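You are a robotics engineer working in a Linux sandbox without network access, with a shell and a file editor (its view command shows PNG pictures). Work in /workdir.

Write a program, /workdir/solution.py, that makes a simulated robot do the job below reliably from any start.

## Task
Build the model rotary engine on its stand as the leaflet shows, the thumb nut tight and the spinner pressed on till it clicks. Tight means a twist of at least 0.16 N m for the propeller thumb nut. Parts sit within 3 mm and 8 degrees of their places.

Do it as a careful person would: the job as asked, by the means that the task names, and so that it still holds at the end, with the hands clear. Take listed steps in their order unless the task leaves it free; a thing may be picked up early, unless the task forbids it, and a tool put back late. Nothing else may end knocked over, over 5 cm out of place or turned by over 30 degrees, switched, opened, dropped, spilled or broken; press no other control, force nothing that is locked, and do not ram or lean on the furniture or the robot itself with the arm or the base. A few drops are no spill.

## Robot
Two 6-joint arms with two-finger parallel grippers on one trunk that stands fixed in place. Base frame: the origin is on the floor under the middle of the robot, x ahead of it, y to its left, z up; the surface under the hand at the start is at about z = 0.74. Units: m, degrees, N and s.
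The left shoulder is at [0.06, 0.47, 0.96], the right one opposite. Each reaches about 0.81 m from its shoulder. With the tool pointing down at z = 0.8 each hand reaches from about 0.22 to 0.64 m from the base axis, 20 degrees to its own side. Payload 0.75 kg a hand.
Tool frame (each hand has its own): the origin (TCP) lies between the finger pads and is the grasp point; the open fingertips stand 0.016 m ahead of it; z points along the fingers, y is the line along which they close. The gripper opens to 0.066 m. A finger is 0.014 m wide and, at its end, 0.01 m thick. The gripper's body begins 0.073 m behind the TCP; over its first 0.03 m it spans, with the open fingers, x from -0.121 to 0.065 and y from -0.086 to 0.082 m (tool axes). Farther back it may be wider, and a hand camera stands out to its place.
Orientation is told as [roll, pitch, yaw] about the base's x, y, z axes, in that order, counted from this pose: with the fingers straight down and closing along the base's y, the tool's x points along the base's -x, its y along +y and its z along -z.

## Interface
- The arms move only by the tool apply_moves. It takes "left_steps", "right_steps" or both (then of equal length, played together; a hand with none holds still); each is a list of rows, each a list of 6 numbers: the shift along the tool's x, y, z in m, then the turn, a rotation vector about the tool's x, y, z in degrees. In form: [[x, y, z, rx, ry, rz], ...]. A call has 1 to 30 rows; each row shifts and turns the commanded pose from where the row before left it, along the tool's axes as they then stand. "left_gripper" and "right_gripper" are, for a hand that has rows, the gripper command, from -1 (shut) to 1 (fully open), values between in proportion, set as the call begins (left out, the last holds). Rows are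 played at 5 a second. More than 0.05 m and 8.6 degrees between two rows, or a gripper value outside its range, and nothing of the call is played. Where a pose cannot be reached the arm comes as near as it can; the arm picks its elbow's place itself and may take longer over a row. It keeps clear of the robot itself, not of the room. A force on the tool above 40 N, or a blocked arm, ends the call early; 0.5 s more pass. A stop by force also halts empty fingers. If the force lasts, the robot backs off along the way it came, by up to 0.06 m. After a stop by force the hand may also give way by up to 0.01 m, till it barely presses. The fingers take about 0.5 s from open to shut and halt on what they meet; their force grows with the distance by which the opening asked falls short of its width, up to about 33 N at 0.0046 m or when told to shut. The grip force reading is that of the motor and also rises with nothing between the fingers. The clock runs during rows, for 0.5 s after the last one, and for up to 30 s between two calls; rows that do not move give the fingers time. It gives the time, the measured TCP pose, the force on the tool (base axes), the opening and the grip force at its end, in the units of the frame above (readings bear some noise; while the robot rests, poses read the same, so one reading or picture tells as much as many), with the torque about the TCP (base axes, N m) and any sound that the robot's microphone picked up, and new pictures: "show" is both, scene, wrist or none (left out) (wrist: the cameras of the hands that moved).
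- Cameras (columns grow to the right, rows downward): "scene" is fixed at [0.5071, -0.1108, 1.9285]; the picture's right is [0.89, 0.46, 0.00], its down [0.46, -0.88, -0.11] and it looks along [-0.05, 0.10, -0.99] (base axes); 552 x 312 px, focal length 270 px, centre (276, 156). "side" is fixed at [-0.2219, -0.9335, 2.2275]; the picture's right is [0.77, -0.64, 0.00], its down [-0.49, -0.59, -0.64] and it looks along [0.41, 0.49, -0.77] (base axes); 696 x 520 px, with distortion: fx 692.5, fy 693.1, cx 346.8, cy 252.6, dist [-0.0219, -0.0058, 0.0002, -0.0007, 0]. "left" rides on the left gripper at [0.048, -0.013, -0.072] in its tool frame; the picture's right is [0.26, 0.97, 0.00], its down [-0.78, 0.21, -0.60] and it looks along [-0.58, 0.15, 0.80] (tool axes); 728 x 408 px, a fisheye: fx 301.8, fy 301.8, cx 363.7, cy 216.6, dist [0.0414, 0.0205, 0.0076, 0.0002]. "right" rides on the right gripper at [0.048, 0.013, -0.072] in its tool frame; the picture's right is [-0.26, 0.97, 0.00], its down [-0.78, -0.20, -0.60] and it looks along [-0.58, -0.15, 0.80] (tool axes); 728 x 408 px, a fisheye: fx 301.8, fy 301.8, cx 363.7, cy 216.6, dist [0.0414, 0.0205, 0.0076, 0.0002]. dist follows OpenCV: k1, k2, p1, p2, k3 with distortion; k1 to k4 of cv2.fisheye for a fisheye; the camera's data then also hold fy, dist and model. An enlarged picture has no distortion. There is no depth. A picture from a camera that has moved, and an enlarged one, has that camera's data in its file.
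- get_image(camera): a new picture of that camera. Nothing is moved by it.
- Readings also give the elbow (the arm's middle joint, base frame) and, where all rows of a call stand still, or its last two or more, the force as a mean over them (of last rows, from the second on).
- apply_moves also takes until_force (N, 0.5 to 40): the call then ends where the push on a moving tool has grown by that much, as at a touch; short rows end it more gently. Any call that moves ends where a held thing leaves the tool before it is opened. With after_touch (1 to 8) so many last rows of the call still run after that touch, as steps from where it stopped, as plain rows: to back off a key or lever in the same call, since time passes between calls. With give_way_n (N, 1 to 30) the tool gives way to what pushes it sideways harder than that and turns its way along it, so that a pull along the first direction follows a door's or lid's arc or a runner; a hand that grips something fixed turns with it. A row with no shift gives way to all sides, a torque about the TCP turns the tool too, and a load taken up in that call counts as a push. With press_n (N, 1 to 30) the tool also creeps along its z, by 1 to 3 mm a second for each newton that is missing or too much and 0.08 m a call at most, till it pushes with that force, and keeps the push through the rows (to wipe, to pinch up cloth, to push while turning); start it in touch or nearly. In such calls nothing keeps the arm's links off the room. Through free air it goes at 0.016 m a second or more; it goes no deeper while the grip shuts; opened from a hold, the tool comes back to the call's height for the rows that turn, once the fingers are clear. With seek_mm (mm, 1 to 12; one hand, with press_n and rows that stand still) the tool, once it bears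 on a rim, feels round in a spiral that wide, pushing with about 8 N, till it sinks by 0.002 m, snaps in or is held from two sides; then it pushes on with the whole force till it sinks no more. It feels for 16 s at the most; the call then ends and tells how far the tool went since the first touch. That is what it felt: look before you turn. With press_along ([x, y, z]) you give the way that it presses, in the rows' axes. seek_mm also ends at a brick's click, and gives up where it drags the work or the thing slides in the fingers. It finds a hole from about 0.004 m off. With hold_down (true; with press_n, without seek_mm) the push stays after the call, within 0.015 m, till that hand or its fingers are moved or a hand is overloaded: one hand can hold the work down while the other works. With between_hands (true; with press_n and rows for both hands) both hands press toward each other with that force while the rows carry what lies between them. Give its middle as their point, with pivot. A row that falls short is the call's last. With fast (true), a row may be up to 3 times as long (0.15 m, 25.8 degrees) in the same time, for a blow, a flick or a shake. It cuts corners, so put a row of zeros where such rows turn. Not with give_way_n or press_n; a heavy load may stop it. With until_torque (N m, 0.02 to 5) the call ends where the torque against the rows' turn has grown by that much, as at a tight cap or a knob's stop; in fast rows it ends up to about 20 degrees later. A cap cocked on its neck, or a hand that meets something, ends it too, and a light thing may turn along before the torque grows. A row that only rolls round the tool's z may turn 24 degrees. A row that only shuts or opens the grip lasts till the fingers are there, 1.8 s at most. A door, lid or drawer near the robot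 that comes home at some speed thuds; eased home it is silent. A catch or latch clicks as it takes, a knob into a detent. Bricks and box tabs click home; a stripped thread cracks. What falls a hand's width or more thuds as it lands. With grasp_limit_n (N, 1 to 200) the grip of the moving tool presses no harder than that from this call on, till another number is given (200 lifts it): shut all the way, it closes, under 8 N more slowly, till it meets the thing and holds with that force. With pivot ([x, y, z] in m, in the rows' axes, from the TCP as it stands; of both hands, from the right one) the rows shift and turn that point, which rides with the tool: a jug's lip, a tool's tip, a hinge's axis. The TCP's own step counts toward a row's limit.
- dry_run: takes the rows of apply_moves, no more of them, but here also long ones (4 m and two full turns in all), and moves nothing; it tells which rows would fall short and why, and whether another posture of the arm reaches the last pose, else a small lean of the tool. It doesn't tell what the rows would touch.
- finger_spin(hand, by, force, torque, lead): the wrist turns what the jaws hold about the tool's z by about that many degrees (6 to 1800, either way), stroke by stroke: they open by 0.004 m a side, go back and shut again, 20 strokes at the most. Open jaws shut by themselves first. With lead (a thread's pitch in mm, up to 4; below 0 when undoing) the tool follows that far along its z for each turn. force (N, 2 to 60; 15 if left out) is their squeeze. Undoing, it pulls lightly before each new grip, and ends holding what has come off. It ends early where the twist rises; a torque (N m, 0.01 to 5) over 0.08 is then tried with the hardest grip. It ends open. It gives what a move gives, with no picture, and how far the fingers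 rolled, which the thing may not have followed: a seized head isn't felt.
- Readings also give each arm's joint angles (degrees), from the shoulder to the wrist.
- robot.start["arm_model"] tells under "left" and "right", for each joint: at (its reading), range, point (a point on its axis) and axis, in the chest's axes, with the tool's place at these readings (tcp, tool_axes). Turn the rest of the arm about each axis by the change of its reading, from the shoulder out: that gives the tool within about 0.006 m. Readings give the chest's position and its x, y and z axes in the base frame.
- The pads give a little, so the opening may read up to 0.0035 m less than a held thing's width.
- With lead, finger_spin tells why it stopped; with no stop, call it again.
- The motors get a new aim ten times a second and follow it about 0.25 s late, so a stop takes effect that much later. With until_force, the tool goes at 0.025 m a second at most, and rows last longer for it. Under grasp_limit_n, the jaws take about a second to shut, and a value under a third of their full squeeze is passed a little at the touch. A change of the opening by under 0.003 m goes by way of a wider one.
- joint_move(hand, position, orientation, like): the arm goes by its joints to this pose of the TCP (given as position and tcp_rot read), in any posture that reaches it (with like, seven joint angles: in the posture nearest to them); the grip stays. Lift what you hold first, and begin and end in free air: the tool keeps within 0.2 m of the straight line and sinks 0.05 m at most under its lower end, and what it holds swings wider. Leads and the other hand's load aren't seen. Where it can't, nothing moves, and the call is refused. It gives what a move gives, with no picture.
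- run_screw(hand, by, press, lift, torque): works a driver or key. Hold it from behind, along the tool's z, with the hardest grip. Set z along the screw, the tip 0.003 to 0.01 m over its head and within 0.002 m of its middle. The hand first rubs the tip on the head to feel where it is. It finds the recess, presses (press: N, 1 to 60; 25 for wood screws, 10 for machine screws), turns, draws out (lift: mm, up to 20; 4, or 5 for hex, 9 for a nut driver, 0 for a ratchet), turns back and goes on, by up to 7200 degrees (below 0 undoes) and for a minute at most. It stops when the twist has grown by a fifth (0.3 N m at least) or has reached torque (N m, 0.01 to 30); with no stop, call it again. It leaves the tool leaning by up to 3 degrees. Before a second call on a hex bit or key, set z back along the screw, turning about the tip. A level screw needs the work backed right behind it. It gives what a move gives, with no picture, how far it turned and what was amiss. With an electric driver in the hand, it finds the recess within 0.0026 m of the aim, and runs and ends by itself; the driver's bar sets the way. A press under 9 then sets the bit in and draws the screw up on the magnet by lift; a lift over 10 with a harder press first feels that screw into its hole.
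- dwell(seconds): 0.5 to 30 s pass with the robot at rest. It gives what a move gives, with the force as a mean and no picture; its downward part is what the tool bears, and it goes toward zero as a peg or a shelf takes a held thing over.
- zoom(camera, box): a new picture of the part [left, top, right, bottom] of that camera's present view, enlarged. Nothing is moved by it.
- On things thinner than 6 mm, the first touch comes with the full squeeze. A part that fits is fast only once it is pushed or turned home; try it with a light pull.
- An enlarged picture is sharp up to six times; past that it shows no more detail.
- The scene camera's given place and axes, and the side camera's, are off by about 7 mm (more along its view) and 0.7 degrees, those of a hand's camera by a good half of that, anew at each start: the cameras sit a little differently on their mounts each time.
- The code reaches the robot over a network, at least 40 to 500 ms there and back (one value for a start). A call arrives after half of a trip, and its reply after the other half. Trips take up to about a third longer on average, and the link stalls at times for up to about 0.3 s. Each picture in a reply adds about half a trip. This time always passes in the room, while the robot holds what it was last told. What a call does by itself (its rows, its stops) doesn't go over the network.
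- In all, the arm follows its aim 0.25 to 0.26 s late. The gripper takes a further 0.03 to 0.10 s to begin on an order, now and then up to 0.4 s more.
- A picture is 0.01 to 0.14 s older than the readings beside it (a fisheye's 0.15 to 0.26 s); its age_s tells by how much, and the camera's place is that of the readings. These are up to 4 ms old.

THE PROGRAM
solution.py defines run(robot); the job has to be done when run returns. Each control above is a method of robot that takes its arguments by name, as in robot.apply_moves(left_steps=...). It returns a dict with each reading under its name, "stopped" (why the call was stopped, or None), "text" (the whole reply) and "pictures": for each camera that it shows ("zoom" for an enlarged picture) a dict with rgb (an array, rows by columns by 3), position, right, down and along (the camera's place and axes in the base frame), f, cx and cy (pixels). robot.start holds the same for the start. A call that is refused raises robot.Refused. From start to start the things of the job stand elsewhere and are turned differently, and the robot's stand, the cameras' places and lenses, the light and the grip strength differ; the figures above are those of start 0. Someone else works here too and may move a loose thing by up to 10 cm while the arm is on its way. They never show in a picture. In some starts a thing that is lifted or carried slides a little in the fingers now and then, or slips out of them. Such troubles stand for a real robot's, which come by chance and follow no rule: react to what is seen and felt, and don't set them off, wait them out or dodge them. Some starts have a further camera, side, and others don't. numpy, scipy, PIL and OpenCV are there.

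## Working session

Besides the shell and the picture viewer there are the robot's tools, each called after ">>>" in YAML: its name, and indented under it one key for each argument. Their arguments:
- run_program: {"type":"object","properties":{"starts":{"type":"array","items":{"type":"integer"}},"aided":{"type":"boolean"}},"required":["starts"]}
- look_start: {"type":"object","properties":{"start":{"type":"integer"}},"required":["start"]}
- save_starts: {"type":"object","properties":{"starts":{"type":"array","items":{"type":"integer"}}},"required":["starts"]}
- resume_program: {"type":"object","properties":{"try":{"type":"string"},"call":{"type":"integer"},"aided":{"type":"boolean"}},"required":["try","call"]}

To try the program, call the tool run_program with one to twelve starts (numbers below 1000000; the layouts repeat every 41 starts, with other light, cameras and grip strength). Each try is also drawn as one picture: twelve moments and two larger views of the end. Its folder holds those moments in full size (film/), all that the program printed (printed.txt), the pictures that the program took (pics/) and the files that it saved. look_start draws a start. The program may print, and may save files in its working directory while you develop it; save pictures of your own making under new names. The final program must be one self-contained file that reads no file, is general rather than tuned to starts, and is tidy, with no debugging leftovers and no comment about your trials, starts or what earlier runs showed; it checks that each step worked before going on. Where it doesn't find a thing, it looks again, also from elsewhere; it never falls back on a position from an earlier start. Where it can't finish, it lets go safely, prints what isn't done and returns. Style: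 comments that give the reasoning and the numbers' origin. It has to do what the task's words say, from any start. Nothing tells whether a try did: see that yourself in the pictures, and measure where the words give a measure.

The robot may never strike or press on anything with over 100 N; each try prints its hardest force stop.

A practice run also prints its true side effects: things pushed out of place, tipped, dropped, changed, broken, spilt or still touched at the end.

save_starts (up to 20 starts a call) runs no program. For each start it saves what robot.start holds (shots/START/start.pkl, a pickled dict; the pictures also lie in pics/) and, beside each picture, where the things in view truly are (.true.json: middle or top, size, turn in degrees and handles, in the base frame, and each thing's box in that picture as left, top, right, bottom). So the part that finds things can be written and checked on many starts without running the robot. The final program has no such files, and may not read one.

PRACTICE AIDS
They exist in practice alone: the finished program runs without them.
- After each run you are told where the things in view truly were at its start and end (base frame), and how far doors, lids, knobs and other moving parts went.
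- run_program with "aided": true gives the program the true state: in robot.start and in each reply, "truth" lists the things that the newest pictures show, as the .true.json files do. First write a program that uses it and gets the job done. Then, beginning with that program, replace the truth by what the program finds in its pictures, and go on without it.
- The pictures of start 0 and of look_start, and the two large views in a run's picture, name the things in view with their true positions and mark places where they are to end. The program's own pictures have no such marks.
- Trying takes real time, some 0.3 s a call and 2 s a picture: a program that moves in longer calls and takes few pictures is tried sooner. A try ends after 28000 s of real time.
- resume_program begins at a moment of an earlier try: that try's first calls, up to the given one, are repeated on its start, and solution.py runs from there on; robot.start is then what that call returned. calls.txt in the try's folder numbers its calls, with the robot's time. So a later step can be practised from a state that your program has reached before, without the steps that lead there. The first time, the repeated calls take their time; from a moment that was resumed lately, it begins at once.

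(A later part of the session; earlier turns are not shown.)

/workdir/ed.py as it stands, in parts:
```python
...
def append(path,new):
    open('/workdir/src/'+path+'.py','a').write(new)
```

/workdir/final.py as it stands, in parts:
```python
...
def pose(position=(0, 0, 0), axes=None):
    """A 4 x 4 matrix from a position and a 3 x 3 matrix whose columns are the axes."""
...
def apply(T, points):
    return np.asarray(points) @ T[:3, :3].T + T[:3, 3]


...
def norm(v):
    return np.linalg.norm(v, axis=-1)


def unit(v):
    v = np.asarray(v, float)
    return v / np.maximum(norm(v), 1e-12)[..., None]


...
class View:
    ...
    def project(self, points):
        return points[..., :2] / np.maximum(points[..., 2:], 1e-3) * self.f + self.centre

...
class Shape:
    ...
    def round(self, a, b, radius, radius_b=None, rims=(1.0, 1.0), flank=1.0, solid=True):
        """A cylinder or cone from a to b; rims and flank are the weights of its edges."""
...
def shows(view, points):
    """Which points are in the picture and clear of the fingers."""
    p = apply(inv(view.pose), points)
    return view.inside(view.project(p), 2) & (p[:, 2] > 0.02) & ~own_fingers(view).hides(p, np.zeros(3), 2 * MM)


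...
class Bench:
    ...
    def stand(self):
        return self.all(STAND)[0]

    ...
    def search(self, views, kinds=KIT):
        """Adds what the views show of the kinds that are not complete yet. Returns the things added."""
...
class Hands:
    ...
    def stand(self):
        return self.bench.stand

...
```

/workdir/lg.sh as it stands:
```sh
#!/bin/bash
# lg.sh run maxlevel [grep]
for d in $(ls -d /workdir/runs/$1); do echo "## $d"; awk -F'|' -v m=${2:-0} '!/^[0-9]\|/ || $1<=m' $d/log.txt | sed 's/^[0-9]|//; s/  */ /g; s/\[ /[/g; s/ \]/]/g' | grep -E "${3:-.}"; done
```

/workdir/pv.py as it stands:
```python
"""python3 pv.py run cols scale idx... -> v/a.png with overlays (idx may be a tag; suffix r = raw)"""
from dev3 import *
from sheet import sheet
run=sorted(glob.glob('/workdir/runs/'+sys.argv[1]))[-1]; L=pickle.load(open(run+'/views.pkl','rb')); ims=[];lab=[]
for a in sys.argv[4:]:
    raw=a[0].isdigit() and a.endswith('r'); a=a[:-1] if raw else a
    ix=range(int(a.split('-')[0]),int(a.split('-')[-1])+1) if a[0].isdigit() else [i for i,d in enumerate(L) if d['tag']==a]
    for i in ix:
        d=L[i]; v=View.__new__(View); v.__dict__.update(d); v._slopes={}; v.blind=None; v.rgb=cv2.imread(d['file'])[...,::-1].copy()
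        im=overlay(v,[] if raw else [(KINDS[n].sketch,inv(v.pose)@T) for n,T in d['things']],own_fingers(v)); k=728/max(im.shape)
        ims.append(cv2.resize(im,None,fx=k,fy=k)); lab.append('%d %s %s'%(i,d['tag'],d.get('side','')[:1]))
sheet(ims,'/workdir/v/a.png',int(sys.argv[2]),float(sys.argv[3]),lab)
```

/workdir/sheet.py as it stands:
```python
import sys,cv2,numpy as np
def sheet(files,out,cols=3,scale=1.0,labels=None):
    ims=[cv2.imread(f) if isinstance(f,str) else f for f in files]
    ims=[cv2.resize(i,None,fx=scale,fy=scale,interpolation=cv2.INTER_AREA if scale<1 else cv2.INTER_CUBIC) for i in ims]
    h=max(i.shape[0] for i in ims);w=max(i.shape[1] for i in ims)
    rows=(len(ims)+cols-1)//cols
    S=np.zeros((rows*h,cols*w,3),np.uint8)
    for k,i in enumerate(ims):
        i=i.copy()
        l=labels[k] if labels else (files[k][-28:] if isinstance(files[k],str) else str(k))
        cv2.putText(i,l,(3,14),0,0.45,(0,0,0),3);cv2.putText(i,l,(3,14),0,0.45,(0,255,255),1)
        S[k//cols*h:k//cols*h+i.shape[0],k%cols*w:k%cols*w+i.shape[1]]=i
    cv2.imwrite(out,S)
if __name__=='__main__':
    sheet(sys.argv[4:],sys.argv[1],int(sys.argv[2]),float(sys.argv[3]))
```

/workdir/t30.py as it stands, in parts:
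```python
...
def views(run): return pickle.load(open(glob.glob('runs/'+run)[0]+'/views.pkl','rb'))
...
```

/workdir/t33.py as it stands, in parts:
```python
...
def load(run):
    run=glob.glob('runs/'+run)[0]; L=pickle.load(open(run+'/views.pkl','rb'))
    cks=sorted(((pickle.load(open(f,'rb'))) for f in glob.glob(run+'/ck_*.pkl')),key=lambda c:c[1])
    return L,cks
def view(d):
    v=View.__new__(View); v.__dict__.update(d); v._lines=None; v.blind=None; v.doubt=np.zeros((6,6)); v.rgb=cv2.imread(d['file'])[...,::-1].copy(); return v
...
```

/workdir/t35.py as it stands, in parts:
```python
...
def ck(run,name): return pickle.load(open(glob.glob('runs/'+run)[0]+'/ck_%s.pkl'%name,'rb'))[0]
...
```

View /workdir/v/a.png

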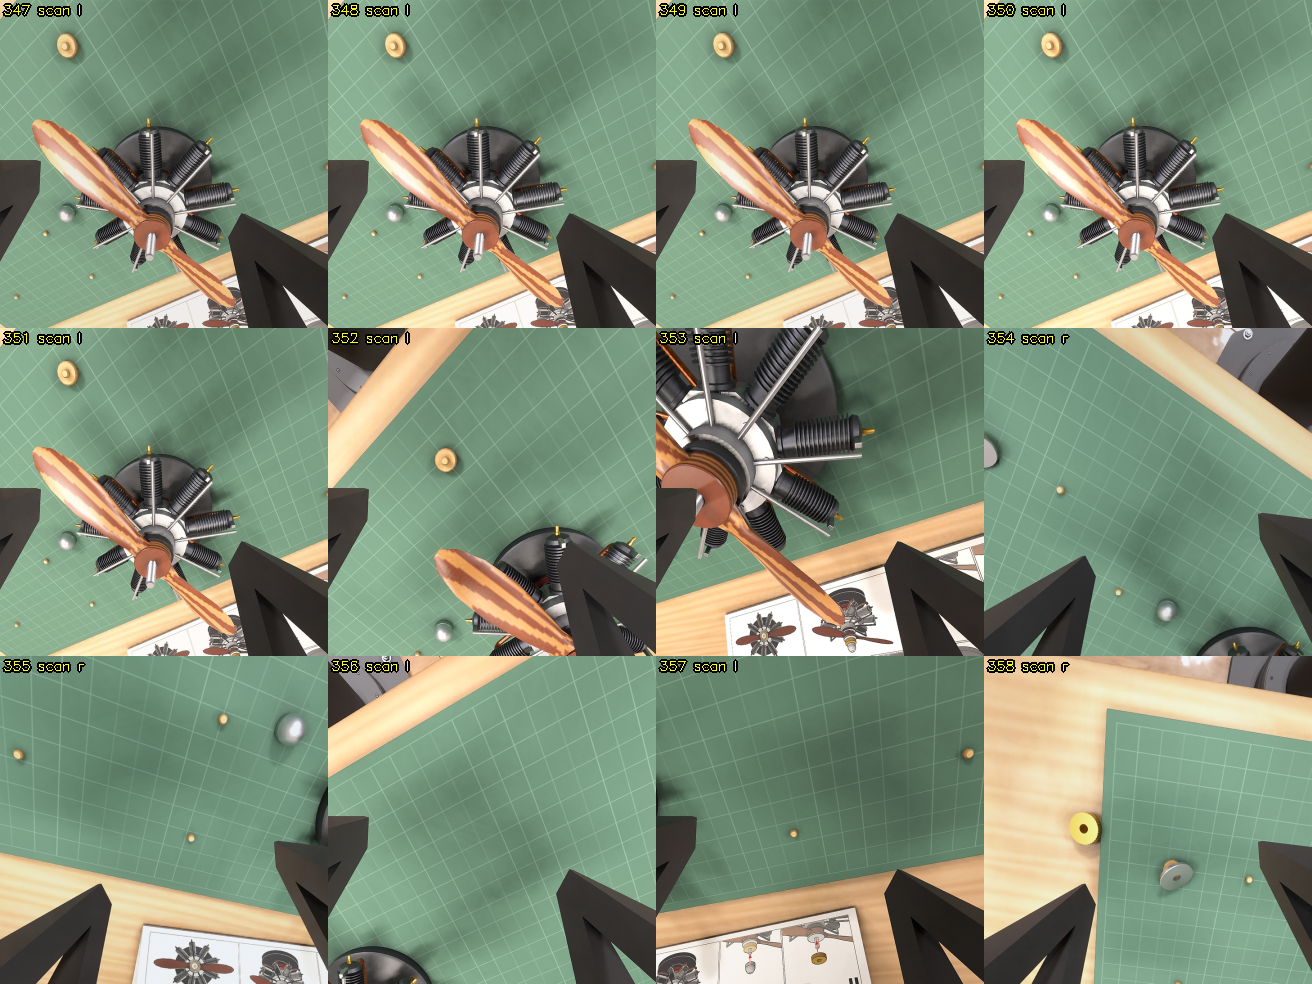

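```bash
cd /workdir && cat > t41.py <<'E'
from t35 import *
from t33 import view
from sheet import sheet
L=pickle.load(open(glob.glob('runs/034*554')[0]+'/views.pkl','rb'))
p=np.array([.42,-.335,.01]); ims=[];lab=[]
for i,d in enumerate(L):
    if d['tag'] in('survey','scan') and i<380:
        v=view(d)
        if shows(v,p[None]).all():
            c=v.project(apply(inv(v.pose),p)); r=45*MM*v.f/norm(p-v.pose[:3,3]); k=200/r
            ims.append(cv2.warpAffine(v.rgb[...,::-1].copy(),np.array([[k,0,200-k*c[0]],[0,k,200-k*c[1]]]),(400,400),flags=cv2.INTER_CUBIC)); lab.append('%d %s'%(i,np.round(unit(v.pose[:3,3]-p),2)))
sheet(ims[:8],'v/a.png',4,0.8,lab)
E
python3 t41.py; ./lg.sh '034*540' 1 | awk -F'|' '$1>=1315 && $1<=1540' | grep -v "bearings\|align\|model" | cut -c1-200; ./lg.sh '034*540' 2 | awk -F'|' '$1>=1335 && $1<=1350' | cut -c1-200
```

```text
1315|1720 placed [-0.47 0.27 -0.92 -0.66 0.74 0.57] [0.59 0.47]
1315|1720 == checkpoint cylinder_9 1315 cpu 400 rss 342
1315|1720 STEP crankcase cover
1328|1741 inspect crankcase cover [444.28 -143.77 0.02] z [-0. -0. 1.] merit 0.92
1328|1741 choose crankcase cover right cost 2.9 z [0.35 0.61 -0.71] tip [-3. -5. 5.] at [505. 20. 78.] roll 0 20
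1333|1751 before [-0.07 0.24 -0.16 -0. 0.02 -0.03] share 0.87
1346|1762 !! [] stopped in row 1 (right hand): the force on the tool passed its limit at 40 N (the readings are from after the stop); the commanded pose is now the measured one
1347|1763 !! [] stopped in row 1 (right hand): the force on the tool passed its limit at 42 N (the readings are from after the stop); the commanded pose is now the measured one
1348|1764 !! [] stopped in row 1 (right hand): the force on the tool passed its limit at 44 N (the readings are from after the stop); the commanded pose is now the measured one
1348|1764 at grasp [3.15 -13.95 2.66 0.45 0.44 -1.36]
1349|1766 shut 0.0 16.2 [5.03 -13.72 3.27 0.67 0.2 -1.78]
1349|1766 TROUBLE the crankcase cover slipped out of the fingers
1376|1803 inspect crankcase cover [447.93 -127.51 0.19] z [-0. -0. 1.] merit 0.90
1376|1803 choose crankcase cover right cost 2.2 z [0.47 0.17 -0.87] tip [-6. -2. 4.] at [505. 20. 78.] roll 0 6
1381|1810 before [0.06 0.05 -0.13 0.01 0.05 -0.12] share 0.82
1388|1816 !! [] stopped in row 1 (right hand): the force on the tool passed its limit at 42 N (the readings are from after the stop); the commanded pose is now the measured one
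1389|1818 !! [] stopped in row 1 (right hand): the force on the tool passed its limit at 40 N (the readings are from after the stop); the commanded pose is now the measured one
1389|1818 at grasp [-1.25 -10.23 2.79 -1.28 4.9 -4.64]
1390|1820 shut 0.1 16.5 [0.63 -10.1 4. -0.97 4.33 -4.67]
1390|1820 TROUBLE the crankcase cover slipped out of the fingers
1416|1855 inspect crankcase cover [454.04 -108. -0.34] z [-0. 0. 1.] merit 0.91
1416|1855 choose crankcase cover right cost 2.3 z [0.47 0.17 -0.87] tip [-6. -2. 4.] at [505. 20. 78.] roll 0 5
1421|1862 before [0.02 0.19 0.12 -0.01 0.01 -0.06] share 0.87
1431|1871 at grasp [0.73 -1.88 -2.28 0.22 -0.02 -0.33]
1432|1872 shut 64.0 22.7 [0.92 -1.26 -2.45 0.49 0.05 -0.84]
1435|1875 grip [-0.04 0.56 -0.01 0.13 0.02 -0.91] [0.87 0.87] opening 64.0 [-7.75 -2.91 1.72]
1435|1875 choose crankcase cover right cost 1.6 z [0.47 0.17 -0.86] tip [-8. -3. 2.] at [505. 20. 78.] roll 0 2
1436|1879 !! [] stopped in row 9 (right hand): the held thing left the tool; the commanded pose is now the measured one
1436|1879 TROUBLE the crankcase cover slipped out of the fingers
1462|1918 inspect crankcase cover [453.27 -103.87 -0.22] z [-0. -0. 1.] merit 0.93
1462|1918 choose crankcase cover right cost 2.9 z [0.54 0.2 -0.82] tip [-6. -2. 4.] at [505. 21. 78.] roll 0 4
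1467|1925 before [-0.14 -0.06 -0.01 -0.02 -0.01 -0.02] share 0.86
1482|1938 at grasp [1.62 1.94 -1.17 1.13 -1.82 -0.31]
1483|1940 shut 0.0 18.2 [1.25 2.41 -2.44 1.35 -1.86 -0.35]
1483|1940 TROUBLE the crankcase cover slipped out of the fingers
1509|1975 inspect crankcase cover [454.97 -65.18 -0.14] z [-0. 0. 1.] merit 0.91
1509|1975 choose crankcase cover right cost 2.5 z [0.47 0.17 -0.87] tip [-6. -2. 4.] at [505. 20. 78.] roll 0 5
1514|1981 before [0. -0.18 -0.07 -0. 0.03 -0.03] share 0.90
1525|1991 at grasp [0.56 -1.15 -1.71 -0.1 -0.38 -0.01]
1526|1992 shut 63.9 22.8 [-0.28 -1.84 -2.08 -0.18 -0.06 0.07]
1531|1997 grip [0.08 0.85 0.32 -0.92 -0.01 -0.79] [0.83 0.83] opening 63.4 [-8.63 -3.4 1.53]
1531|1997 choose crankcase cover right cost 6.1 z [0.48 0.18 -0.86] tip [-9. -3. 2.] at [505. 20. 78.] roll 0 2
1532|2001 !! [] stopped in row 8 (right hand): the held thing left the tool; the commanded pose is now the measured one
1532|2001 TROUBLE the crankcase cover slipped out of the fingers
1335|1753 sink [0.02 -0.67 17.83 0.19 -0.01 -0.45] [0.09 0.13]
1336|1753 sink [-0.71 -0.34 9.12 0.05 0.26 -0.59] [0.12 -0.15]
1337|1754 sink [-0.1 -0.16 3.03 0.06 0.07 -0.31] [0.32 -0.23]
1338|1755 sink [0.7 -0.09 2.88 0.23 0. -0.1] [0.52 -0.14]
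1339|1756 sink [1. -0.2 2.48 0.73 -0.69 0.04] [0.52 0.18]
1340|1757 sink [0.95 -0.22 2.47 0.79 -0.69 -0.08] [0.78 0.18]
1341|1757 sink [1.03 -0.17 1.94 1.22 -1.31 -0.16] [0.86 0.19]
1342|1758 sink [0.81 -0.11 1.52 1.31 -1.45 -0.28] [0.98 0.18]
1343|1759 sink [0.34 -0.25 1. 1.35 -1.65 -0.25] [1.1 0.11]
1344|1760 sink [0.62 -0.3 0.91 1.39 -1.68 -0.35] [1.22 0.11]
1345|1760 sink [0.89 -0.26 1.01 1.25 -1.59 -0.35] [1.22 0.11]
1346|1762 !! [] stopped in row 1 (right hand): the force on the tool passed its limit at 40 N (the readings are from after the stop); the commanded pose is now the measured one
1347|1763 !! [] stopped in row 1 (right hand): the force on the tool passed its limit at 42 N (the readings are from after the stop); the commanded pose is now the measured one
1348|1764 !! [] stopped in row 1 (right hand): the force on the tool passed its limit at 44 N (the readings are from after the stop); the commanded pose is now the measured one
1348|1764 sink [3.15 -13.95 4.66 0.45 0.44 -1.36] stopped in row 1 (right hand): the force on the tool passed its limit at 44 N (the readings are from after the stop); the commanded pose is now the me
1348|1764 at grasp [3.15 -13.95 2.66 0.45 0.44 -1.36]
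1349|1766 shut 0.0 16.2 [5.03 -13.72 3.27 0.67 0.2 -1.78]
1349|1766 TROUBLE the crankcase cover slipped out of the fingers
```

View /workdir/v/a.png

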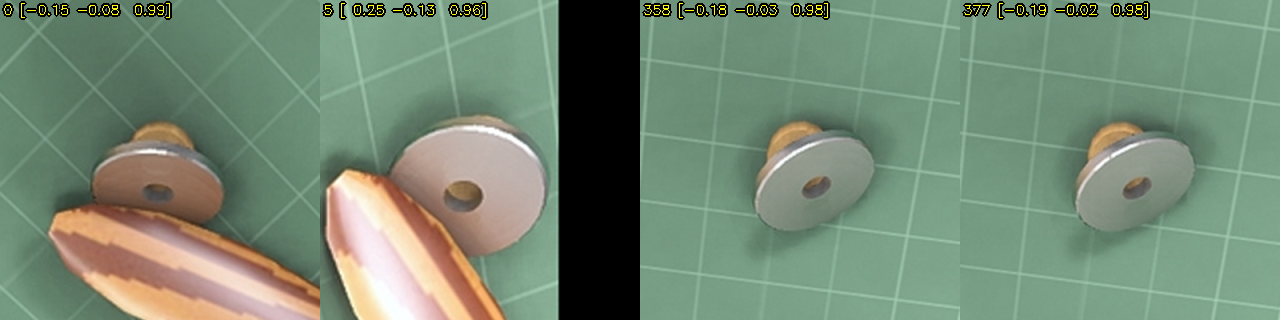

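```bash
cd /workdir && cat lay.py; ./lg.sh '034*540' 2 'pic.*(before|grip|inspect)' | awk -F'|' '$1>=1315 && $1<=1540' | awk '{printf "%s:%s ",$3,$4}'; echo; for r in 034_start5 033_start5 033_start49; do ./lg.sh "$r*" 1 | awk '/^##/{print substr($2,15)} /STEP crankcase cover/{f=1} /STEP push/{f=0} f && /choose|at grasp|shut|TROUBLE|grip.*opening/{ if ($2=="grip") {if (last=="shut") print "     tip",$(NF-2),$(NF-1),$NF,$(NF-3)} else if ($2=="choose") {if (last!="grip") print "  ",$5,$9,$10,$11,$13,$14,$15} else print "    ",$2,$3,$4,$5,$6,$7; last=$2}'; done | cut -c1-100 | paste -sd' ' | sed 's/ \+/ /g; s/ 03/\n03/g; s/ right/\n   right/g; s/ left/\n   left/g'
```

```text
from dev3 import *
import json
HOOKS['log']=lambda *a,**k:0
NM={'mounting ring':RING,'intake pipe ring':INTAKE,'crankcase':CRANKCASE,'finned cylinder':CYLINDER,'crankcase cover':COVER,'push rod ring':PUSH_RODS,'propeller boss':BOSS,'wooden propeller':PROPELLER}
def kind_of(n):
    return NM.get(n) or (WASHER if 'washer' in n else NUT if 'nut' in n else SPINNER if 'spinner' in n else STAND if 'stand' in n else None)
JOB=pickle.load(open('/workdir/runs/030_start410/ck_survey.pkl','rb'))[0]
def layout(s):
    L=json.load(open('/workdir/shots/%d/pics/000_scene.true.json'%s))['things']; th=[]
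    for t in L:
        k=kind_of(t['name'])
        if k is None: continue
        c=np.array(t['centre'])-[0,0,.749]; R=turn(Z*t['yaw']*DEG); foot=t['foot_top_z'][0]-.749
        if k is CYLINDER: T=pose(c*[1,1,0]-R@[.027,0,0]+Z*(10.5*MM+(foot if t['tilt']<3 or t['tilt']>40 else 0)),R)
        else: T=pose(c*[1,1,0]+Z*(foot if t['tilt']<3 else max(c[2]-k.height/2,0)),R)
        x=Thing(k,T,None); x.true_tilt=t['tilt']; th.append(x)
    return th
def bench_of(s,st=None):
    th=layout(s); stand=[t for t in th if t.kind is STAND]
    if not stand: return None,th
    c=stand[0].pose[:3,3]; b=Bench(c*[1,1,0]-35*MM*X,JOB.arms); b.things=th; stand[0].placed=True; b.leaflet=(c[1]-0.22,c[1]+0.265)
    return b,th
def bench_of(s):
    th=layout(s); st=pickle.load(open('/workdir/shots/%d/start.pkl'%s,'rb'))
    m=find_mat([st['pictures'][n] for n in ('scene','side') if n in st['pictures']])
    c=np.array([np.round((m[0]+.035-.505)/.02)*.02+.505,np.round(m[1]/.02)*.02,0])
    stand=Thing(STAND,pose(c,turn(Z*30*DEG)),None); stand.placed=True
    b=Bench(c-35*MM*X,JOB.arms); b.things=[stand]+th; b.leaflet=(c[1]-0.22,c[1]+0.265)
    return b
def pickable(b,t,limit=30):
    og,g,co=grasps_of(t.kind); best=None
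    outer = t.cloud()[(norm(t.kind.cloud[:, :2]) > t.kind.radius + 5 * MM) & (t.kind is not CYLINDER)]
    for arm in JOB.arms:
        cost=co+arm.strain(t.pose@og)+slant(t.pose@og); sp=Space(b,arm,[t],more=[outer])
        for k in np.argsort(cost)[:400]:
            if cost[k]>=(best[0] if best else limit): break
            T=t.pose@og[k]
            if all(sp.hand(shifted(T,way_out(T)*h*MM+backing(t.kind,t.pose,og[k])*(h>0)),opening_for(t.kind,og[k]))>0.5*MM for h in (0,12,30)): best=(cost[k],arm.side,k); break
    return best
259:inspect 260:inspect 262:before 269:inspect 270:inspect 272:before 279:inspect 280:inspect 282:before 283:grip 290:inspect 291:inspect 293:before 300:inspect 301:inspect 303:before 304:grip 
034_start533
   right [0.47 0.17 -0.87] [-6. -2. 4.] at grasp [-0.11 -0.11 -2.33 -0.38 shut 64.3 32.7 [0.1 -0.61 -2.34 tip [-6.88 -2.55 1.63] 64.3
034_start537 at grasp [-1. -0.45 -2.73 0.2 shut 64.3 31.9 [0.38 -1.24 -2.73 tip [-3.66 6.28 1.13] 64.3
034_start540 at grasp [3.15 -13.95 2.66 0.45 shut 0.0 16.2 [5.03 -13.72 3.27 TROUBLE the crankcase cover slipped out
   right [0.47 0.17 -0.87] [-6. -2. 4.] at grasp [-1.25 -10.23 2.79 -1.28 shut 0.1 16.5 [0.63 -10.1 4. TROUBLE the crankcase cover slipped out
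   right [0.47 0.17 -0.87] [-6. -2. 4.] at grasp [0.73 -1.88 -2.28 0.22 shut 64.0 22.7 [0.92 -1.26 -2.45 tip [-7.75 -2.91 1.72] 64.0 TROUBLE the crankcase cover slipped out
   right [0.54 0.2 -0.82] [-6. -2. 4.] at grasp [1.62 1.94 -1.17 1.13 shut 0.0 18.2 [1.25 2.41 -2.44 TROUBLE the crankcase cover slipped out
   right [0.47 0.17 -0.87] [-6. -2. 4.] at grasp [0.56 -1.15 -1.71 -0.1 shut 63.9 22.8 [-0.28 -1.84 -2.08 tip [-8.63 -3.4 1.53] 63.4 TROUBLE the crankcase cover slipped out TROUBLE the crankcase cover is nowhere TROUBLE the crankcase cover is nowhere TROUBLE the crankcase cover is nowhere TROUBLE the crankcase cover is nowhere
034_start545 cost z [0. 0. tip [30. 0. at grasp [0.41 -1.46 -1.6 0.3 shut 19.7 33.1 [0.11 -1.06 -2.4 tip [30.75 -0.07 -7.91] -0 at grasp [0.71 -0.03 0.14 -0.02 shut 50.8 32.3 [-0.26 0.82 -0.21 TROUBLE the mounting ring slipped out
   left [0.45 0.54 -0.71] [3. 3. 5.] at grasp [0.43 -0.51 0.29 -0.09 shut 50.9 33.0 [0.21 0. -0.2 tip [2.81 3.19 5.23] 50.9 at grasp [0.64 -0.01 -2.51 0.29 shut 46.6 33.1 [0.77 -0.07 -2.88 tip [-1.68 -2.8 7.23] 46.6 at grasp [0.48 0.01 4.07 -0.36 shut 62.6 33.7 [0.19 1.22 4.25 tip [-10.56 -3.73 9.34] 62.6 at grasp [-0.8 0.66 -0.25 0.37 shut 53.0 32.9 [-1.1 0.88 -0.76 tip [26.78 5.34 -3.96] 45 at grasp [0.87 0.29 0.49 -0.25 shut 52.7 33.2 [1.06 -0. 0.15 tip [26.66 -2.26 -6.07] -15 at grasp [-0.44 -0.16 0.32 0.02 shut 19.5 33.1 [-0.73 -0.27 -0.1 tip [31.19 -4.18 -4.21] -45 at grasp [1.61 -2.25 0.53 0.1 shut 53.1 33.2 [1.71 -1.76 0.33 tip [26.57 2.55 -5.56] 8 at grasp [0.23 -0.02 0.16 -0.48 shut 19.4 32.5 [0.21 0.52 0.15 tip [29.87 3.97 -3.97] 45 at grasp [1.17 -0.18 0.1 -0.22 shut 19.7 33.1 [1.87 -0.29 -0.19 tip [29.79 0.24 -3.83] 2 at grasp [1.29 -0.06 0.49 0.26 shut 19.2 33.2 [1.59 -0.64 0.16 tip [28.81 -0.08 -5.37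] -0 at grasp [-0.07 -0.38 0.44 0.06 shut 19.6 33.2 [-0.66 -0.8 -0.38 tip [29.11 -0.01 -5.81] -0 TROUBLE the cylinder has been moved cost z [0. 0. tip [30. 0. cost z [0. 0. tip [30. 0. at grasp [0.18 -0.29 -2.38 0.33 shut 19.2 32.9 [1.05 -0.9 -3.37 tip [29.22 -0.03 -9.07] 0 TROUBLE the fingers do not get cost z [0. 0. tip [30. 0. cost z [0. 0. tip [30. 0. at grasp [-1.46 0.91 -0.24 0.28 shut 19.3 33.1 [-1.58 0.63 -0.39 tip [28.49 -0.05 -5.96] 0 at grasp [0.78 0.38 0.27 0.63 shut 19.3 32.7 [1.84 0.58 0.24 tip [31.03 0.04 -5.69] 0 at grasp [0.86 0.08 1.55 0.32 shut 19.5 33.2 [1.6 -3.45 1.39 tip [31.31 0.02 -1.51] 2 at grasp [0.2 -0.62 -1.48 -2.43 shut 64.8 29.6 [0.6 -0.89 -2.29 tip [0.95 5.87 1.34] 64.8
034_start547 at grasp [-0.69 -1.04 -1.67 0.58 shut 60.8 32.5 [-0.51 -0.08 -1.77 tip [-15.89 -5.96 1.58] 60.6
034_start552 at grasp [0.59 -1.29 -2.28 0.23 shut 64.5 31.4 [0.79 -1.39 -2.26 tip [1.18 6.93 0.39] 64.5
034_start554 at grasp [0.17 -0.12 -4.46 -0.42 shut 0.2 25.0 [-0.18 1.57 -1.3 TROUBLE the crankcase cover slipped out
   right [-0.38 0.32 -0.87] [5. -4. 4.] at grasp [1.64 -0.18 -1.69 -1.17 shut 61.1 31.8 [-0.07 1.19 -1.84 tip [12.42 -9.13 1.93] 61.1
034_start563 at grasp [-0.17 0.71 -1.44 1.46 shut 64.4 23.8 [0.77 0.24 -1.46 tip [1.63 7.11 1.87] 64.4 TROUBLE the crankcase cover slipped out
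   right [0.4 0.14 -0.91] [-6. -2. 4.] at grasp [1. 0.86 -2.33 0.05 shut 64.8 26.1 [2.24 1.47 -2.63 TROUBLE the crankcase cover slipped out
   right [0.4 -0.14 -0.91] [-6. 2. 4.] at grasp [0.24 -0.68 -2.22 0.05 shut 64.5 26.1 [0.24 -0.56 -2.3 tip [-7.07 2.51 1.51] 64.5
033_start503
   right [0.04 0.08 -1.] [-4. -6. 2.] at grasp [0.35 0.77 -1.31 -0.48 shut 64.9 24.3 [0.35 0.8 -1.51 tip [-3.75 -6.49 0.54] 64.9 at grasp [0.07 -0.24 -1.97 -0.77 shut 64.9 23.7 [-0.12 0.25 -1.98 tip [-3.58 6.59 0.95] 64.8
033_start506
033_start509 at grasp [-1.11 -2.55 -2.39 0.1 shut 63.7 32.9 [-0.88 -0.85 -2.22 tip [-8.21 -2.97 1.74] 63.7
033_start511
033_start514 at grasp [-0.88 -0.35 -1.44 -0.18 shut 64.1 23.3 [-0.24 0.69 -1.74 tip [-6.78 -2.31 2.31] 64.1
033_start531 at grasp [0.44 0.71 0.55 0.25 shut 32.7 32.9 [0.16 0.61 0.45 tip [0.22 0.03 2.68] 32.7 at grasp [0.46 0.05 -1.41 0.1 shut 60.7 32.8 [1.39 1.66 -0.85 tip [-16.75 -5.37 2.41] 60.7
033_start492
033_start493
   right [0.54 0.2 -0.82] [-6. -2. 4.] at grasp [0.48 0.33 -2.35 -0.04 shut 63.7 32.7 [0.76 -0.17 -2.29 tip [-6.98 -3.27 2.11] 63.7 TROUBLE the crankcase cover slipped out
   right [-0.09 -0.49 -0.87] [1. 6. 4.] at grasp [-1.85 1.74 -2.56 -0.06 shut 63.5 33.0 [0.37 3.03 -2.23 tip [1.55 8.45 1.63] 63.5
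033_start494 at grasp [-0.32 -1.01 -0.04 -0.15 shut 32.6 32.8 [-0.72 -0.55 -1.14 tip [-0.44 0.19 1.16] 32.6 at grasp [-0.98 1.83 -1.55 -0.16 shut 63.8 33.5 [-1.1 1.48 -1.55 tip [-4.36 7.59 2.3] 63.8
033_start496
033_start497 at grasp [0.44 0.05 2.32 0.16 shut 32.8 30.2 [-1.31 -0.67 0.02 tip [-0.13 -0.18 5.74] 33.0 at grasp [-0.13 0.55 -1.36 0.23 shut 60.7 30.8 [0.29 0.35 -1.87 tip [4.02 17. 2.13] 60.7
```

```bash
cd /workdir && python3 pv.py '034*540' 3 0.6 262 272 282 283 293 304; cp v/a.png v/b.png; ./lg.sh '034*554' 2 | awk -F'|' '$1>=1430 && $1<=1445' | cut -c1-160;  ./lg.sh '034*563' 2 | awk -F'|' '$1>=1630 && $1<=1646 || $1>=1675 && $1<=1690' | cut -c1-160; ./lg.sh '034*540' 2 | awk -F'|' '$1>=1382 && $1<=1390 || $1>=1422 && $1<=1436|| $1>=1468 && $1<=1483' | cut -c1-120
```

```text
1430|1978 pic 283 inspect
1430|1978 pic 284 inspect
1430|1978 inspect crankcase cover [435.29 -179.76 -0.19] z [-0. -0. 1.] merit 0.87
1430|1978 choose crankcase cover right cost 5.6 z [-0.11 0.63 -0.77] tip [1. -6. 8.] at [505. 20. 74.] roll 0 52
1433|1988 bearings right True [-0.01 -0.02 -0.07 -0. -0. -0.] [-0.15 -0.04 -0.32 0. -0.06 0.03]
1433|1988 pic 285 bearings
1435|1989 before [-0.22 0.31 0.23 -0.03 0.04 -0.08] share 0.87
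1435|1989 pic 286 before
1437|1992 sink [-0.55 -0.01 14.07 0.29 0.13 0.08] [-0.02 -0.12]
1438|1992 sink [-0.02 -0.24 4.91 0.18 0.56 0.13] [-0.21 0.01]
1439|1993 sink [0.52 -0.11 2.58 0.2 0.42 0.04] [-0.07 0.01]
1440|1994 sink [0.79 -0. 0.99 0.16 0.31 -0.03] [0. 0.01]
1441|1995 sink [-0.88 -0.01 -0.73 0.04 0.53 -0.01] [0. -0.15]
1443|1997 at grasp [0.17 -0.12 -4.46 -0.42 2.1 0.27]
1444|1999 shut 0.2 25.0 [-0.18 1.57 -1.3 -0.42 1.78 0.13]
1444|1999 TROUBLE the crankcase cover slipped out of the fingers
1636|2597 sink [1.28 1.59 18.16 1.59 -1.18 -0.09] [-0.06 0.52]
1637|2598 sink [-0.11 -0.47 9.46 1.58 -1.26 -0.17] [-0.09 0.38]
1638|2599 sink [-0.29 0.45 1.99 1.26 -0.83 -0.16] [-0.07 0.33]
1639|2600 sink [0.22 0.98 0.47 1.29 -0.95 -0.05] [-0.12 0.33]
1641|2602 at grasp [-0.17 0.71 -1.44 1.46 -0.93 -0.03]
1642|2604 shut 64.4 23.8 [0.77 0.24 -1.46 1.44 -1.03 -0.14]
1645|2607 grip [1.55 -0.05 0.04 -0.03 -0.17 0.96] [0.87 0.87] opening 64.4 [1.63 7.11 1.87]
1645|2607 pic 300 grip
1645|2607 choose crankcase cover right cost 0.8 z [-0.05 -0.36 -0.93] tip [2. 7. 2.] at [505. -20. 78.] roll 0 2
1646|2612 !! [] stopped in row 8 (right hand): the held thing left the tool; the commanded pose is now the measured one
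1646|2612 TROUBLE the crankcase cover slipped out of the fingers
1675|2653 before [-0.15 -0.05 -0.11 -0. -0.01 0.03] share 0.82
1675|2653 pic 310 before
1680|2659 sink [-0.39 -1.79 13.66 0.31 -0.09 0.34] [-0.11 -0.41]
1681|2660 sink [-0.3 -0.87 5.81 0.08 0.33 0.28] [0.05 -0.7]
1682|2661 sink [0.63 0.42 0.82 0.29 -0.18 0.34] [-0.07 -0.49]
1683|2662 sink [-0.15 0.03 -0.1 0.26 -0.12 0.5] [-0.06 -0.5]
1686|2666 sink [0.59 0.83 1.28 -0.06 0.37 0.54] [-0.06 -0.28]
1687|2667 sink [1. 0.86 -0.33 0.05 0.27 0.49] [-0.06 -0.28]
1687|2667 at grasp [1. 0.86 -2.33 0.05 0.27 0.49]
1688|2668 shut 64.8 26.1 [2.24 1.47 -2.63 0.14 0.15 0.31]
1689|2671 !! [] stopped in row 6 (right hand): the held thing left the tool; the commanded pose is now the measured one
1689|2671 TROUBLE the crankcase cover slipped out of the fingers
1384|1813 sink [-1.35 -0.12 9.31 -0.35 0.62 -0.15] [0.1 -0.24]
1385|1814 sink [-0.61 0.35 1.08 -0.22 0.21 0.16] [0.03 -0.24]
1386|1815 sink [0.05 0.11 0.16 -0.35 0.55 -0.14] [-0.02 -0.14]
1388|1816 !! [] stopped in row 1 (right hand): the force on the tool passed its limit at 42 N (the readings are from aft
1389|1818 !! [] stopped in row 1 (right hand): the force on the tool passed its limit at 40 N (the readings are from aft
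1389|1818 sink [-1.25 -10.23 4.79 -1.28 4.9 -4.64] stopped in row 1 (right hand): the force on the tool passed its limit
1389|1818 at grasp [-1.25 -10.23 2.79 -1.28 4.9 -4.64]
1390|1820 shut 0.1 16.5 [0.63 -10.1 4. -0.97 4.33 -4.67]
1390|1820 TROUBLE the crankcase cover slipped out of the fingers
1426|1867 sink [1.21 0.77 14.42 0.29 -0.13 0.06] [-0.2 0.68]
1427|1868 sink [-0.16 -0.24 6.8 0.32 -0.21 -0.06] [-0.07 0.5]
1428|1868 sink [-1.03 -0.96 0.66 0.01 0.31 -0.17] [0.02 0.19]
1431|1871 sink [0.73 -1.88 -0.28 0.22 -0.02 -0.33] [0.09 -0.05]
1431|1871 at grasp [0.73 -1.88 -2.28 0.22 -0.02 -0.33]
1432|1872 shut 64.0 22.7 [0.92 -1.26 -2.45 0.49 0.05 -0.84]
1435|1875 grip [-0.04 0.56 -0.01 0.13 0.02 -0.91] [0.87 0.87] opening 64.0 [-7.75 -2.91 1.72]
1435|1875 pic 283 grip
1435|1875 choose crankcase cover right cost 1.6 z [0.47 0.17 -0.86] tip [-8. -3. 2.] at [505. 20. 78.] roll 0 2
1436|1879 !! [] stopped in row 9 (right hand): the held thing left the tool; the commanded pose is now the measured one
1436|1879 TROUBLE the crankcase cover slipped out of the fingers
1474|1932 sink [-0.64 0.06 16.2 0.75 -1.41 0.] [-0.13 -0.22]
1475|1933 sink [1.04 0.88 11.97 1.2 -2.25 0.06] [0.37 -0.22]
1476|1934 sink [-1.16 -1.27 2.11 1.23 -2.49 0.12] [0.23 -0.33]
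1477|1935 sink [0.59 -1.01 -0.73 0.73 -1.84 -0.39] [0.04 -0.12]
1480|1937 sink [1.24 1.66 1.01 0.93 -1.97 0.01] [-0.22 0.41]
1481|1938 sink [1.28 1.55 0.83 0.93 -1.82 -0.21] [-0.22 0.71]
1482|1938 sink [1.62 1.94 0.83 1.13 -1.82 -0.31] [-0.22 0.71]
1482|1938 at grasp [1.62 1.94 -1.17 1.13 -1.82 -0.31]
1483|1940 shut 0.0 18.2 [1.25 2.41 -2.44 1.35 -1.86 -0.35]
1483|1940 TROUBLE the crankcase cover slipped out of the fingers
```

View /workdir/v/b.png

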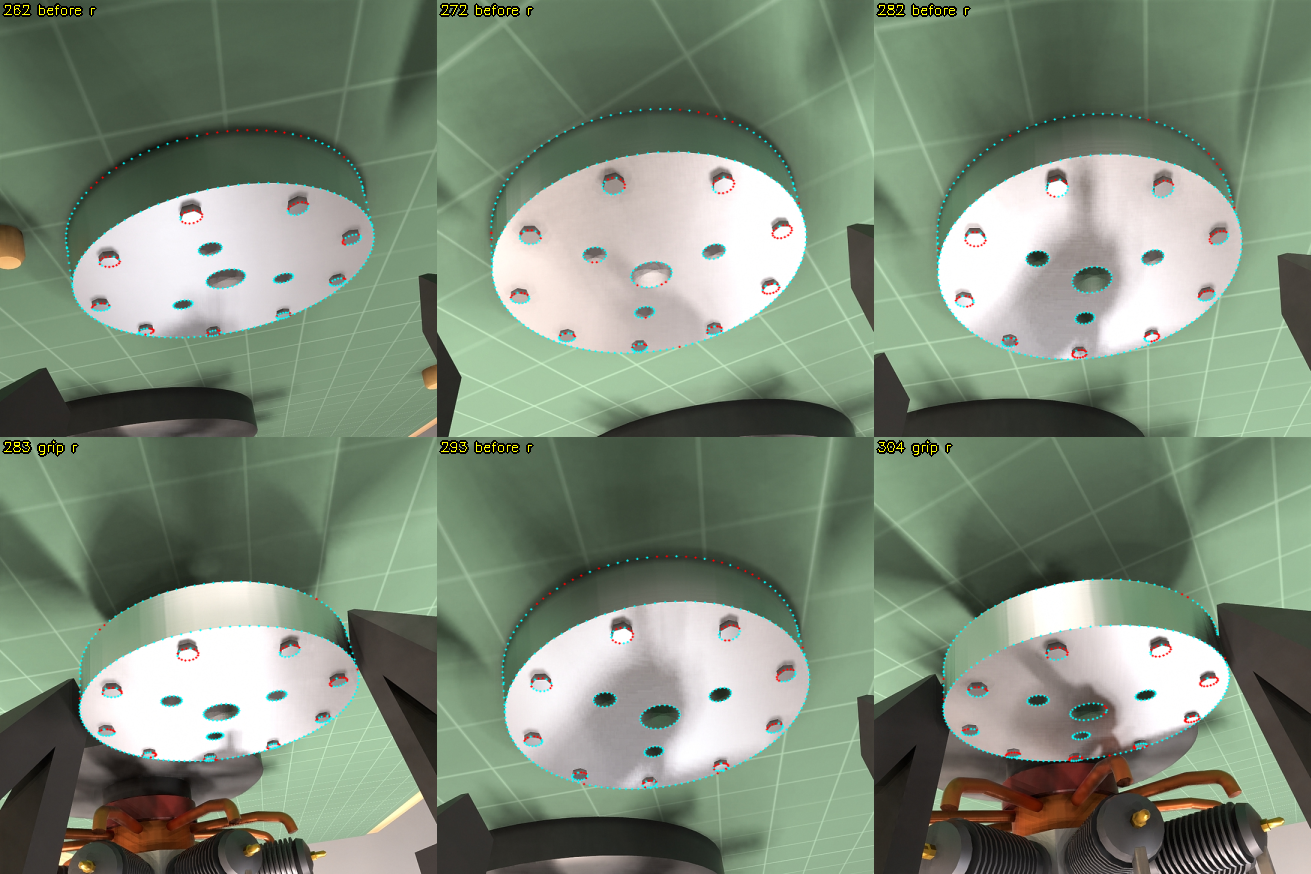

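```bash
cd /workdir && cat > t42.py <<'E'
import glob,re,sys,numpy as np
for kind,nxt in (('crankcase cover','push'),('crankcase','cylinder 1')):
  print('=====',kind)
  for d in sorted(glob.glob('runs/03[0-4]_start*')):
    try: L=open(d+'/log.txt').read().split('\n')
    except: continue
    on=False; out=[]
    for l in L:
        if re.search(r'STEP %s$'%kind,l): on=True
        elif 'STEP' in l: on=False
        if not on: continue
        m=re.match(r'\d\|(\d+)\|(\d+) +(.*)',l)
        if not m: continue
        t=int(m[2]); s=m[3]; n=[float(x) for x in re.findall(r'-?\d+\.?\d*',s)]
        if s.startswith('choose'): pitch=np.degrees(np.arccos(min(1,-n[3]))); name=s.split(' cost')[0]
        if s.startswith('shut'): t0=t; out.append('\n    %s p%.0f %.1f %.0fN:'%(name[7:12],pitch,n[0],n[1]))
        if s.startswith('grip') and out and 'opening' in s:
            tip=n[-3:]; x=' %ds %.1f(%.1f,z%.1f)'%(t-t0,n[-4],np.hypot(*tip[:2]),tip[2])
            if out[-1].startswith('\n') or abs(n[-4]-last)>0.15: out.append(x)
            last=n[-4]
        if 'slipped' in s: out.append(' SLIP %ds'%(t-t0))
    if out: print(d[5:8],d[-3:],''.join(o for o in out).replace('\n    ','',1))
E
python3 t42.py | cut -c1-190
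```

```text
===== crankcase cover
030 412 prope p0 32.9 29N: 2s 32.9(1.0,z1.3) SLIP 13s
    crank p30 64.1 29N: 7s 64.2(7.2,z1.6) 25s 64.0(7.4,z1.6) 46s 64.2(7.4,z1.6) 53s 63.7(8.4,z1.5)
030 423 crank p40 60.2 24N: 2s 60.2(18.0,z1.1) 30s 59.9(18.4,z1.4) 46s 59.0(20.6,z2.1) 68s 59.4(22.7,z2.9)
030 427 crank p35 0.3 26N: SLIP 0s
    crank p40 0.1 26N: SLIP 0s
030 449 prope p0 33.2 32N: 3s 33.2(1.0,z1.0)
    crank p30 64.7 32N: 2s 64.7(5.9,z1.6)
033 493 crank p35 63.7 33N: 2s 63.7(7.7,z2.1) SLIP 8s
    crank p30 63.5 33N: 3s 63.5(8.6,z1.6)
033 494 prope p0 32.6 33N: 5s 32.6(0.5,z1.2)
    crank p24 63.8 34N: 4s 63.8(8.8,z2.3) 45s 63.5(8.3,z1.1)
033 497 prope p0 32.8 30N: 4s 33.0(0.2,z5.7)
    crank p30 60.7 31N: 3s 60.7(17.5,z2.1) 86s 60.4(17.9,z2.6)
033 503 crank p0 64.9 24N: 3s 64.9(7.5,z0.5)
    crank p11 64.9 24N: 2s 64.8(7.5,z0.9)
033 509 crank p30 63.7 33N: 2s 63.7(8.7,z1.7) 43s 63.5(8.9,z1.7)
033 514 crank p30 64.1 23N: 4s 64.1(7.2,z2.3)
033 531 prope p0 32.7 33N: 5s 32.7(0.2,z2.7)
    crank p30 60.7 33N: 4s 60.7(17.6,z2.4) 57s 60.5(17.7,z2.4) 67s 59.5(20.4,z0.4)
034 533 crank p30 64.3 33N: 7s 64.3(7.3,z1.6)
034 537 crank p24 64.3 32N: 3s 64.3(7.3,z1.1)
034 540 crank p45 0.0 16N: SLIP 0s
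    crank p30 0.1 16N: SLIP 0s
    crank p30 64.0 23N: 3s 64.0(8.3,z1.7) SLIP 7s
    crank p35 0.0 18N: SLIP 0s
    crank p30 63.9 23N: 5s 63.4(9.3,z1.5) SLIP 9s
034 545 crank p20 64.8 30N: 4s 64.8(5.9,z1.3)
034 547 crank p30 60.8 32N: 3s 60.6(17.0,z1.6) 50s 60.3(17.7,z1.9)
034 552 crank p11 64.5 31N: 7s 64.5(7.0,z0.4)
034 554 crank p40 0.2 25N: SLIP 0s
    crank p30 61.1 32N: 7s 61.1(15.4,z1.9) 63s 60.8(16.0,z0.9)
034 563 crank p20 64.4 24N: 3s 64.4(7.3,z1.9) SLIP 8s
    crank p24 64.8 26N: SLIP 3s
    crank p24 64.5 26N: 3s 64.5(7.5,z1.5) 31s 61.1(15.4,z1.2)
===== crankcase
030 410 crank p30 62.6 33N: 3s 62.6(12.1,z4.3)
030 411 crank p30 62.5 30N: 4s 62.5(13.3,z2.7)
030 412 crank p30 62.6 29N: 3s 62.6(14.0,z1.8)
030 415 crank p30 62.9 30N: 7s 62.9(11.0,z7.8) 54s 62.3(11.0,z7.8)
030 423 crank p40 62.6 24N: 3s 62.6(12.2,z4.2)
030 427 crank p30 63.0 33N: 2s 63.0(14.0,z1.1) 31s 62.4(13.9,z1.3)
030 432 crank p30 62.8 33N: 3s 62.8(12.0,z3.3)
030 449 crank p30 62.5 32N: 5s 62.5(15.4,z1.5)
033 492 crank p30 62.7 20N: 5s 62.7(12.6,z4.0)
033 493 crank p30 62.5 33N: 4s 62.5(12.8,z2.1) 30s 62.7(12.9,z2.1)
033 494 crank p30 62.5 33N: 3s 62.5(11.9,z7.1)
033 496 crank p50 62.4 24N: 3s 62.4(11.7,z4.7)
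033 497 crank p30 62.8 31N: 8s 62.8(12.8,z1.6)
033 503 crank p30 62.4 24N: 5s 62.4(13.1,z11.2)
033 506 crank p30 62.9 25N: 4s 62.9(14.3,z2.0)
033 509 crank p30 62.3 33N: 3s 62.3(12.7,z2.3)
033 514 crank p30 62.5 22N: 3s 62.5(14.2,z1.6)
033 531 crank p30 62.6 33N: 3s 62.6(16.9,z1.6) 59s 62.4(16.8,z1.6) 87s 62.3(17.5,z0.8)
034 533 crank p30 62.5 33N: 3s 62.5(11.4,z3.6)
034 537 crank p50 62.6 32N: 2s 62.6(12.4,z3.3)
034 540 crank p30 62.5 23N: 3s 62.5(13.0,z5.2)
034 545 crank p50 62.6 34N: 3s 62.6(11.2,z9.3)
034 547 crank p30 62.4 33N: 6s 62.4(11.7,z3.3)
034 552 crank p24 62.4 34N: 2s 62.4(12.8,z3.7)
034 554 crank p30 62.6 32N: 4s 62.6(12.2,z4.3)
034 563 crank p30 62.7 26N: 8s 62.7(12.1,z1.5) 44s 63.0(12.1,z1.6)
```

```bash
cd /workdir && cat > t43.py <<'E'
from t35 import *
for s in (533,540,547,554,563):
    job=ck('034*%d'%s,'cylinder_9'); b=job.bench; c=b.stand.pose[:3,3]
    print(s,np.round(c/MM),[(t.kind.name[:3],*np.round((t.pose[:3,3]-c)[:2]/MM).astype(int).tolist(),round(float(t.merit),2)) for t in b.things if t.kind in (PEG,PEDESTAL)])
E
python3 t43.py; python3 pv.py '034*540' 3 0.6 1r 4r 259 269 270 290; ./lg.sh '034*540' 2 | awk -F'|' '$1>=1376 && $1<=1384' | cut -c1-160; grep -n "^1387\|^1388\|^1386" runs/034_start540/calls.txt | cut -c1-400
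```

```text
533 [505.  20.   0.] [('peg', 53, 325, 0.6), ('peg', 80, -175, 0.58), ('peg', -85, -275, 0.56), ('peg', 50, -330, 0.56), ('peg', -20, -180, 0.45), ('peg', 85, 175, 0.42)]
540 [505.  20.   0.] [('ped', -162, 0, 0.66), ('ped', -192, 51, 0.31), ('peg', 53, 325, 0.43), ('peg', -191, -52, 0.4), ('peg', -187, 25, 0.32), ('peg', 85, 175, 0.33)]
547 [505.  20.  -0.] [('peg', -85, -275, 0.6), ('peg', 50, -330, 0.56), ('peg', 52, 326, 0.54), ('peg', 75, 299, 0.49), ('peg', -20, -180, 0.44), ('peg', 83, 175, 0.62)]
554 [506.  20.   0.] [('ped', -163, 0, 0.66), ('ped', -147, -131, 0.32), ('peg', 49, -330, 0.5), ('peg', 79, -175, 0.42), ('peg', -20, -180, 0.55)]
563 [505. -20.  -0.] [('peg', 50, -330, 0.61), ('peg', 85, 176, 0.58), ('peg', 79, -174, 0.34), ('peg', -20, -180, 0.33)]
1376|1803 pic 269 inspect
1376|1803 pic 270 inspect
1376|1803 inspect crankcase cover [447.93 -127.51 0.19] z [-0. -0. 1.] merit 0.90
1376|1803 choose crankcase cover right cost 2.2 z [0.47 0.17 -0.87] tip [-6. -2. 4.] at [505. 20. 78.] roll 0 6
1379|1809 bearings right True [-0.04 -0.02 0.03 -0. -0.01 0.01] [-0.25 -0.04 0.21 -0.03 -0.04 0.07]
1379|1809 pic 271 bearings
1381|1810 before [0.06 0.05 -0.13 0.01 0.05 -0.12] share 0.82
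1381|1810 pic 272 before
1384|1813 sink [-1.35 -0.12 9.31 -0.35 0.62 -0.15] [0.1 -0.24]
1386:1386 1815.0 s apply_moves
1387:1387 1815.8 s apply_moves
1388:1388 1816.8 s apply_moves
```

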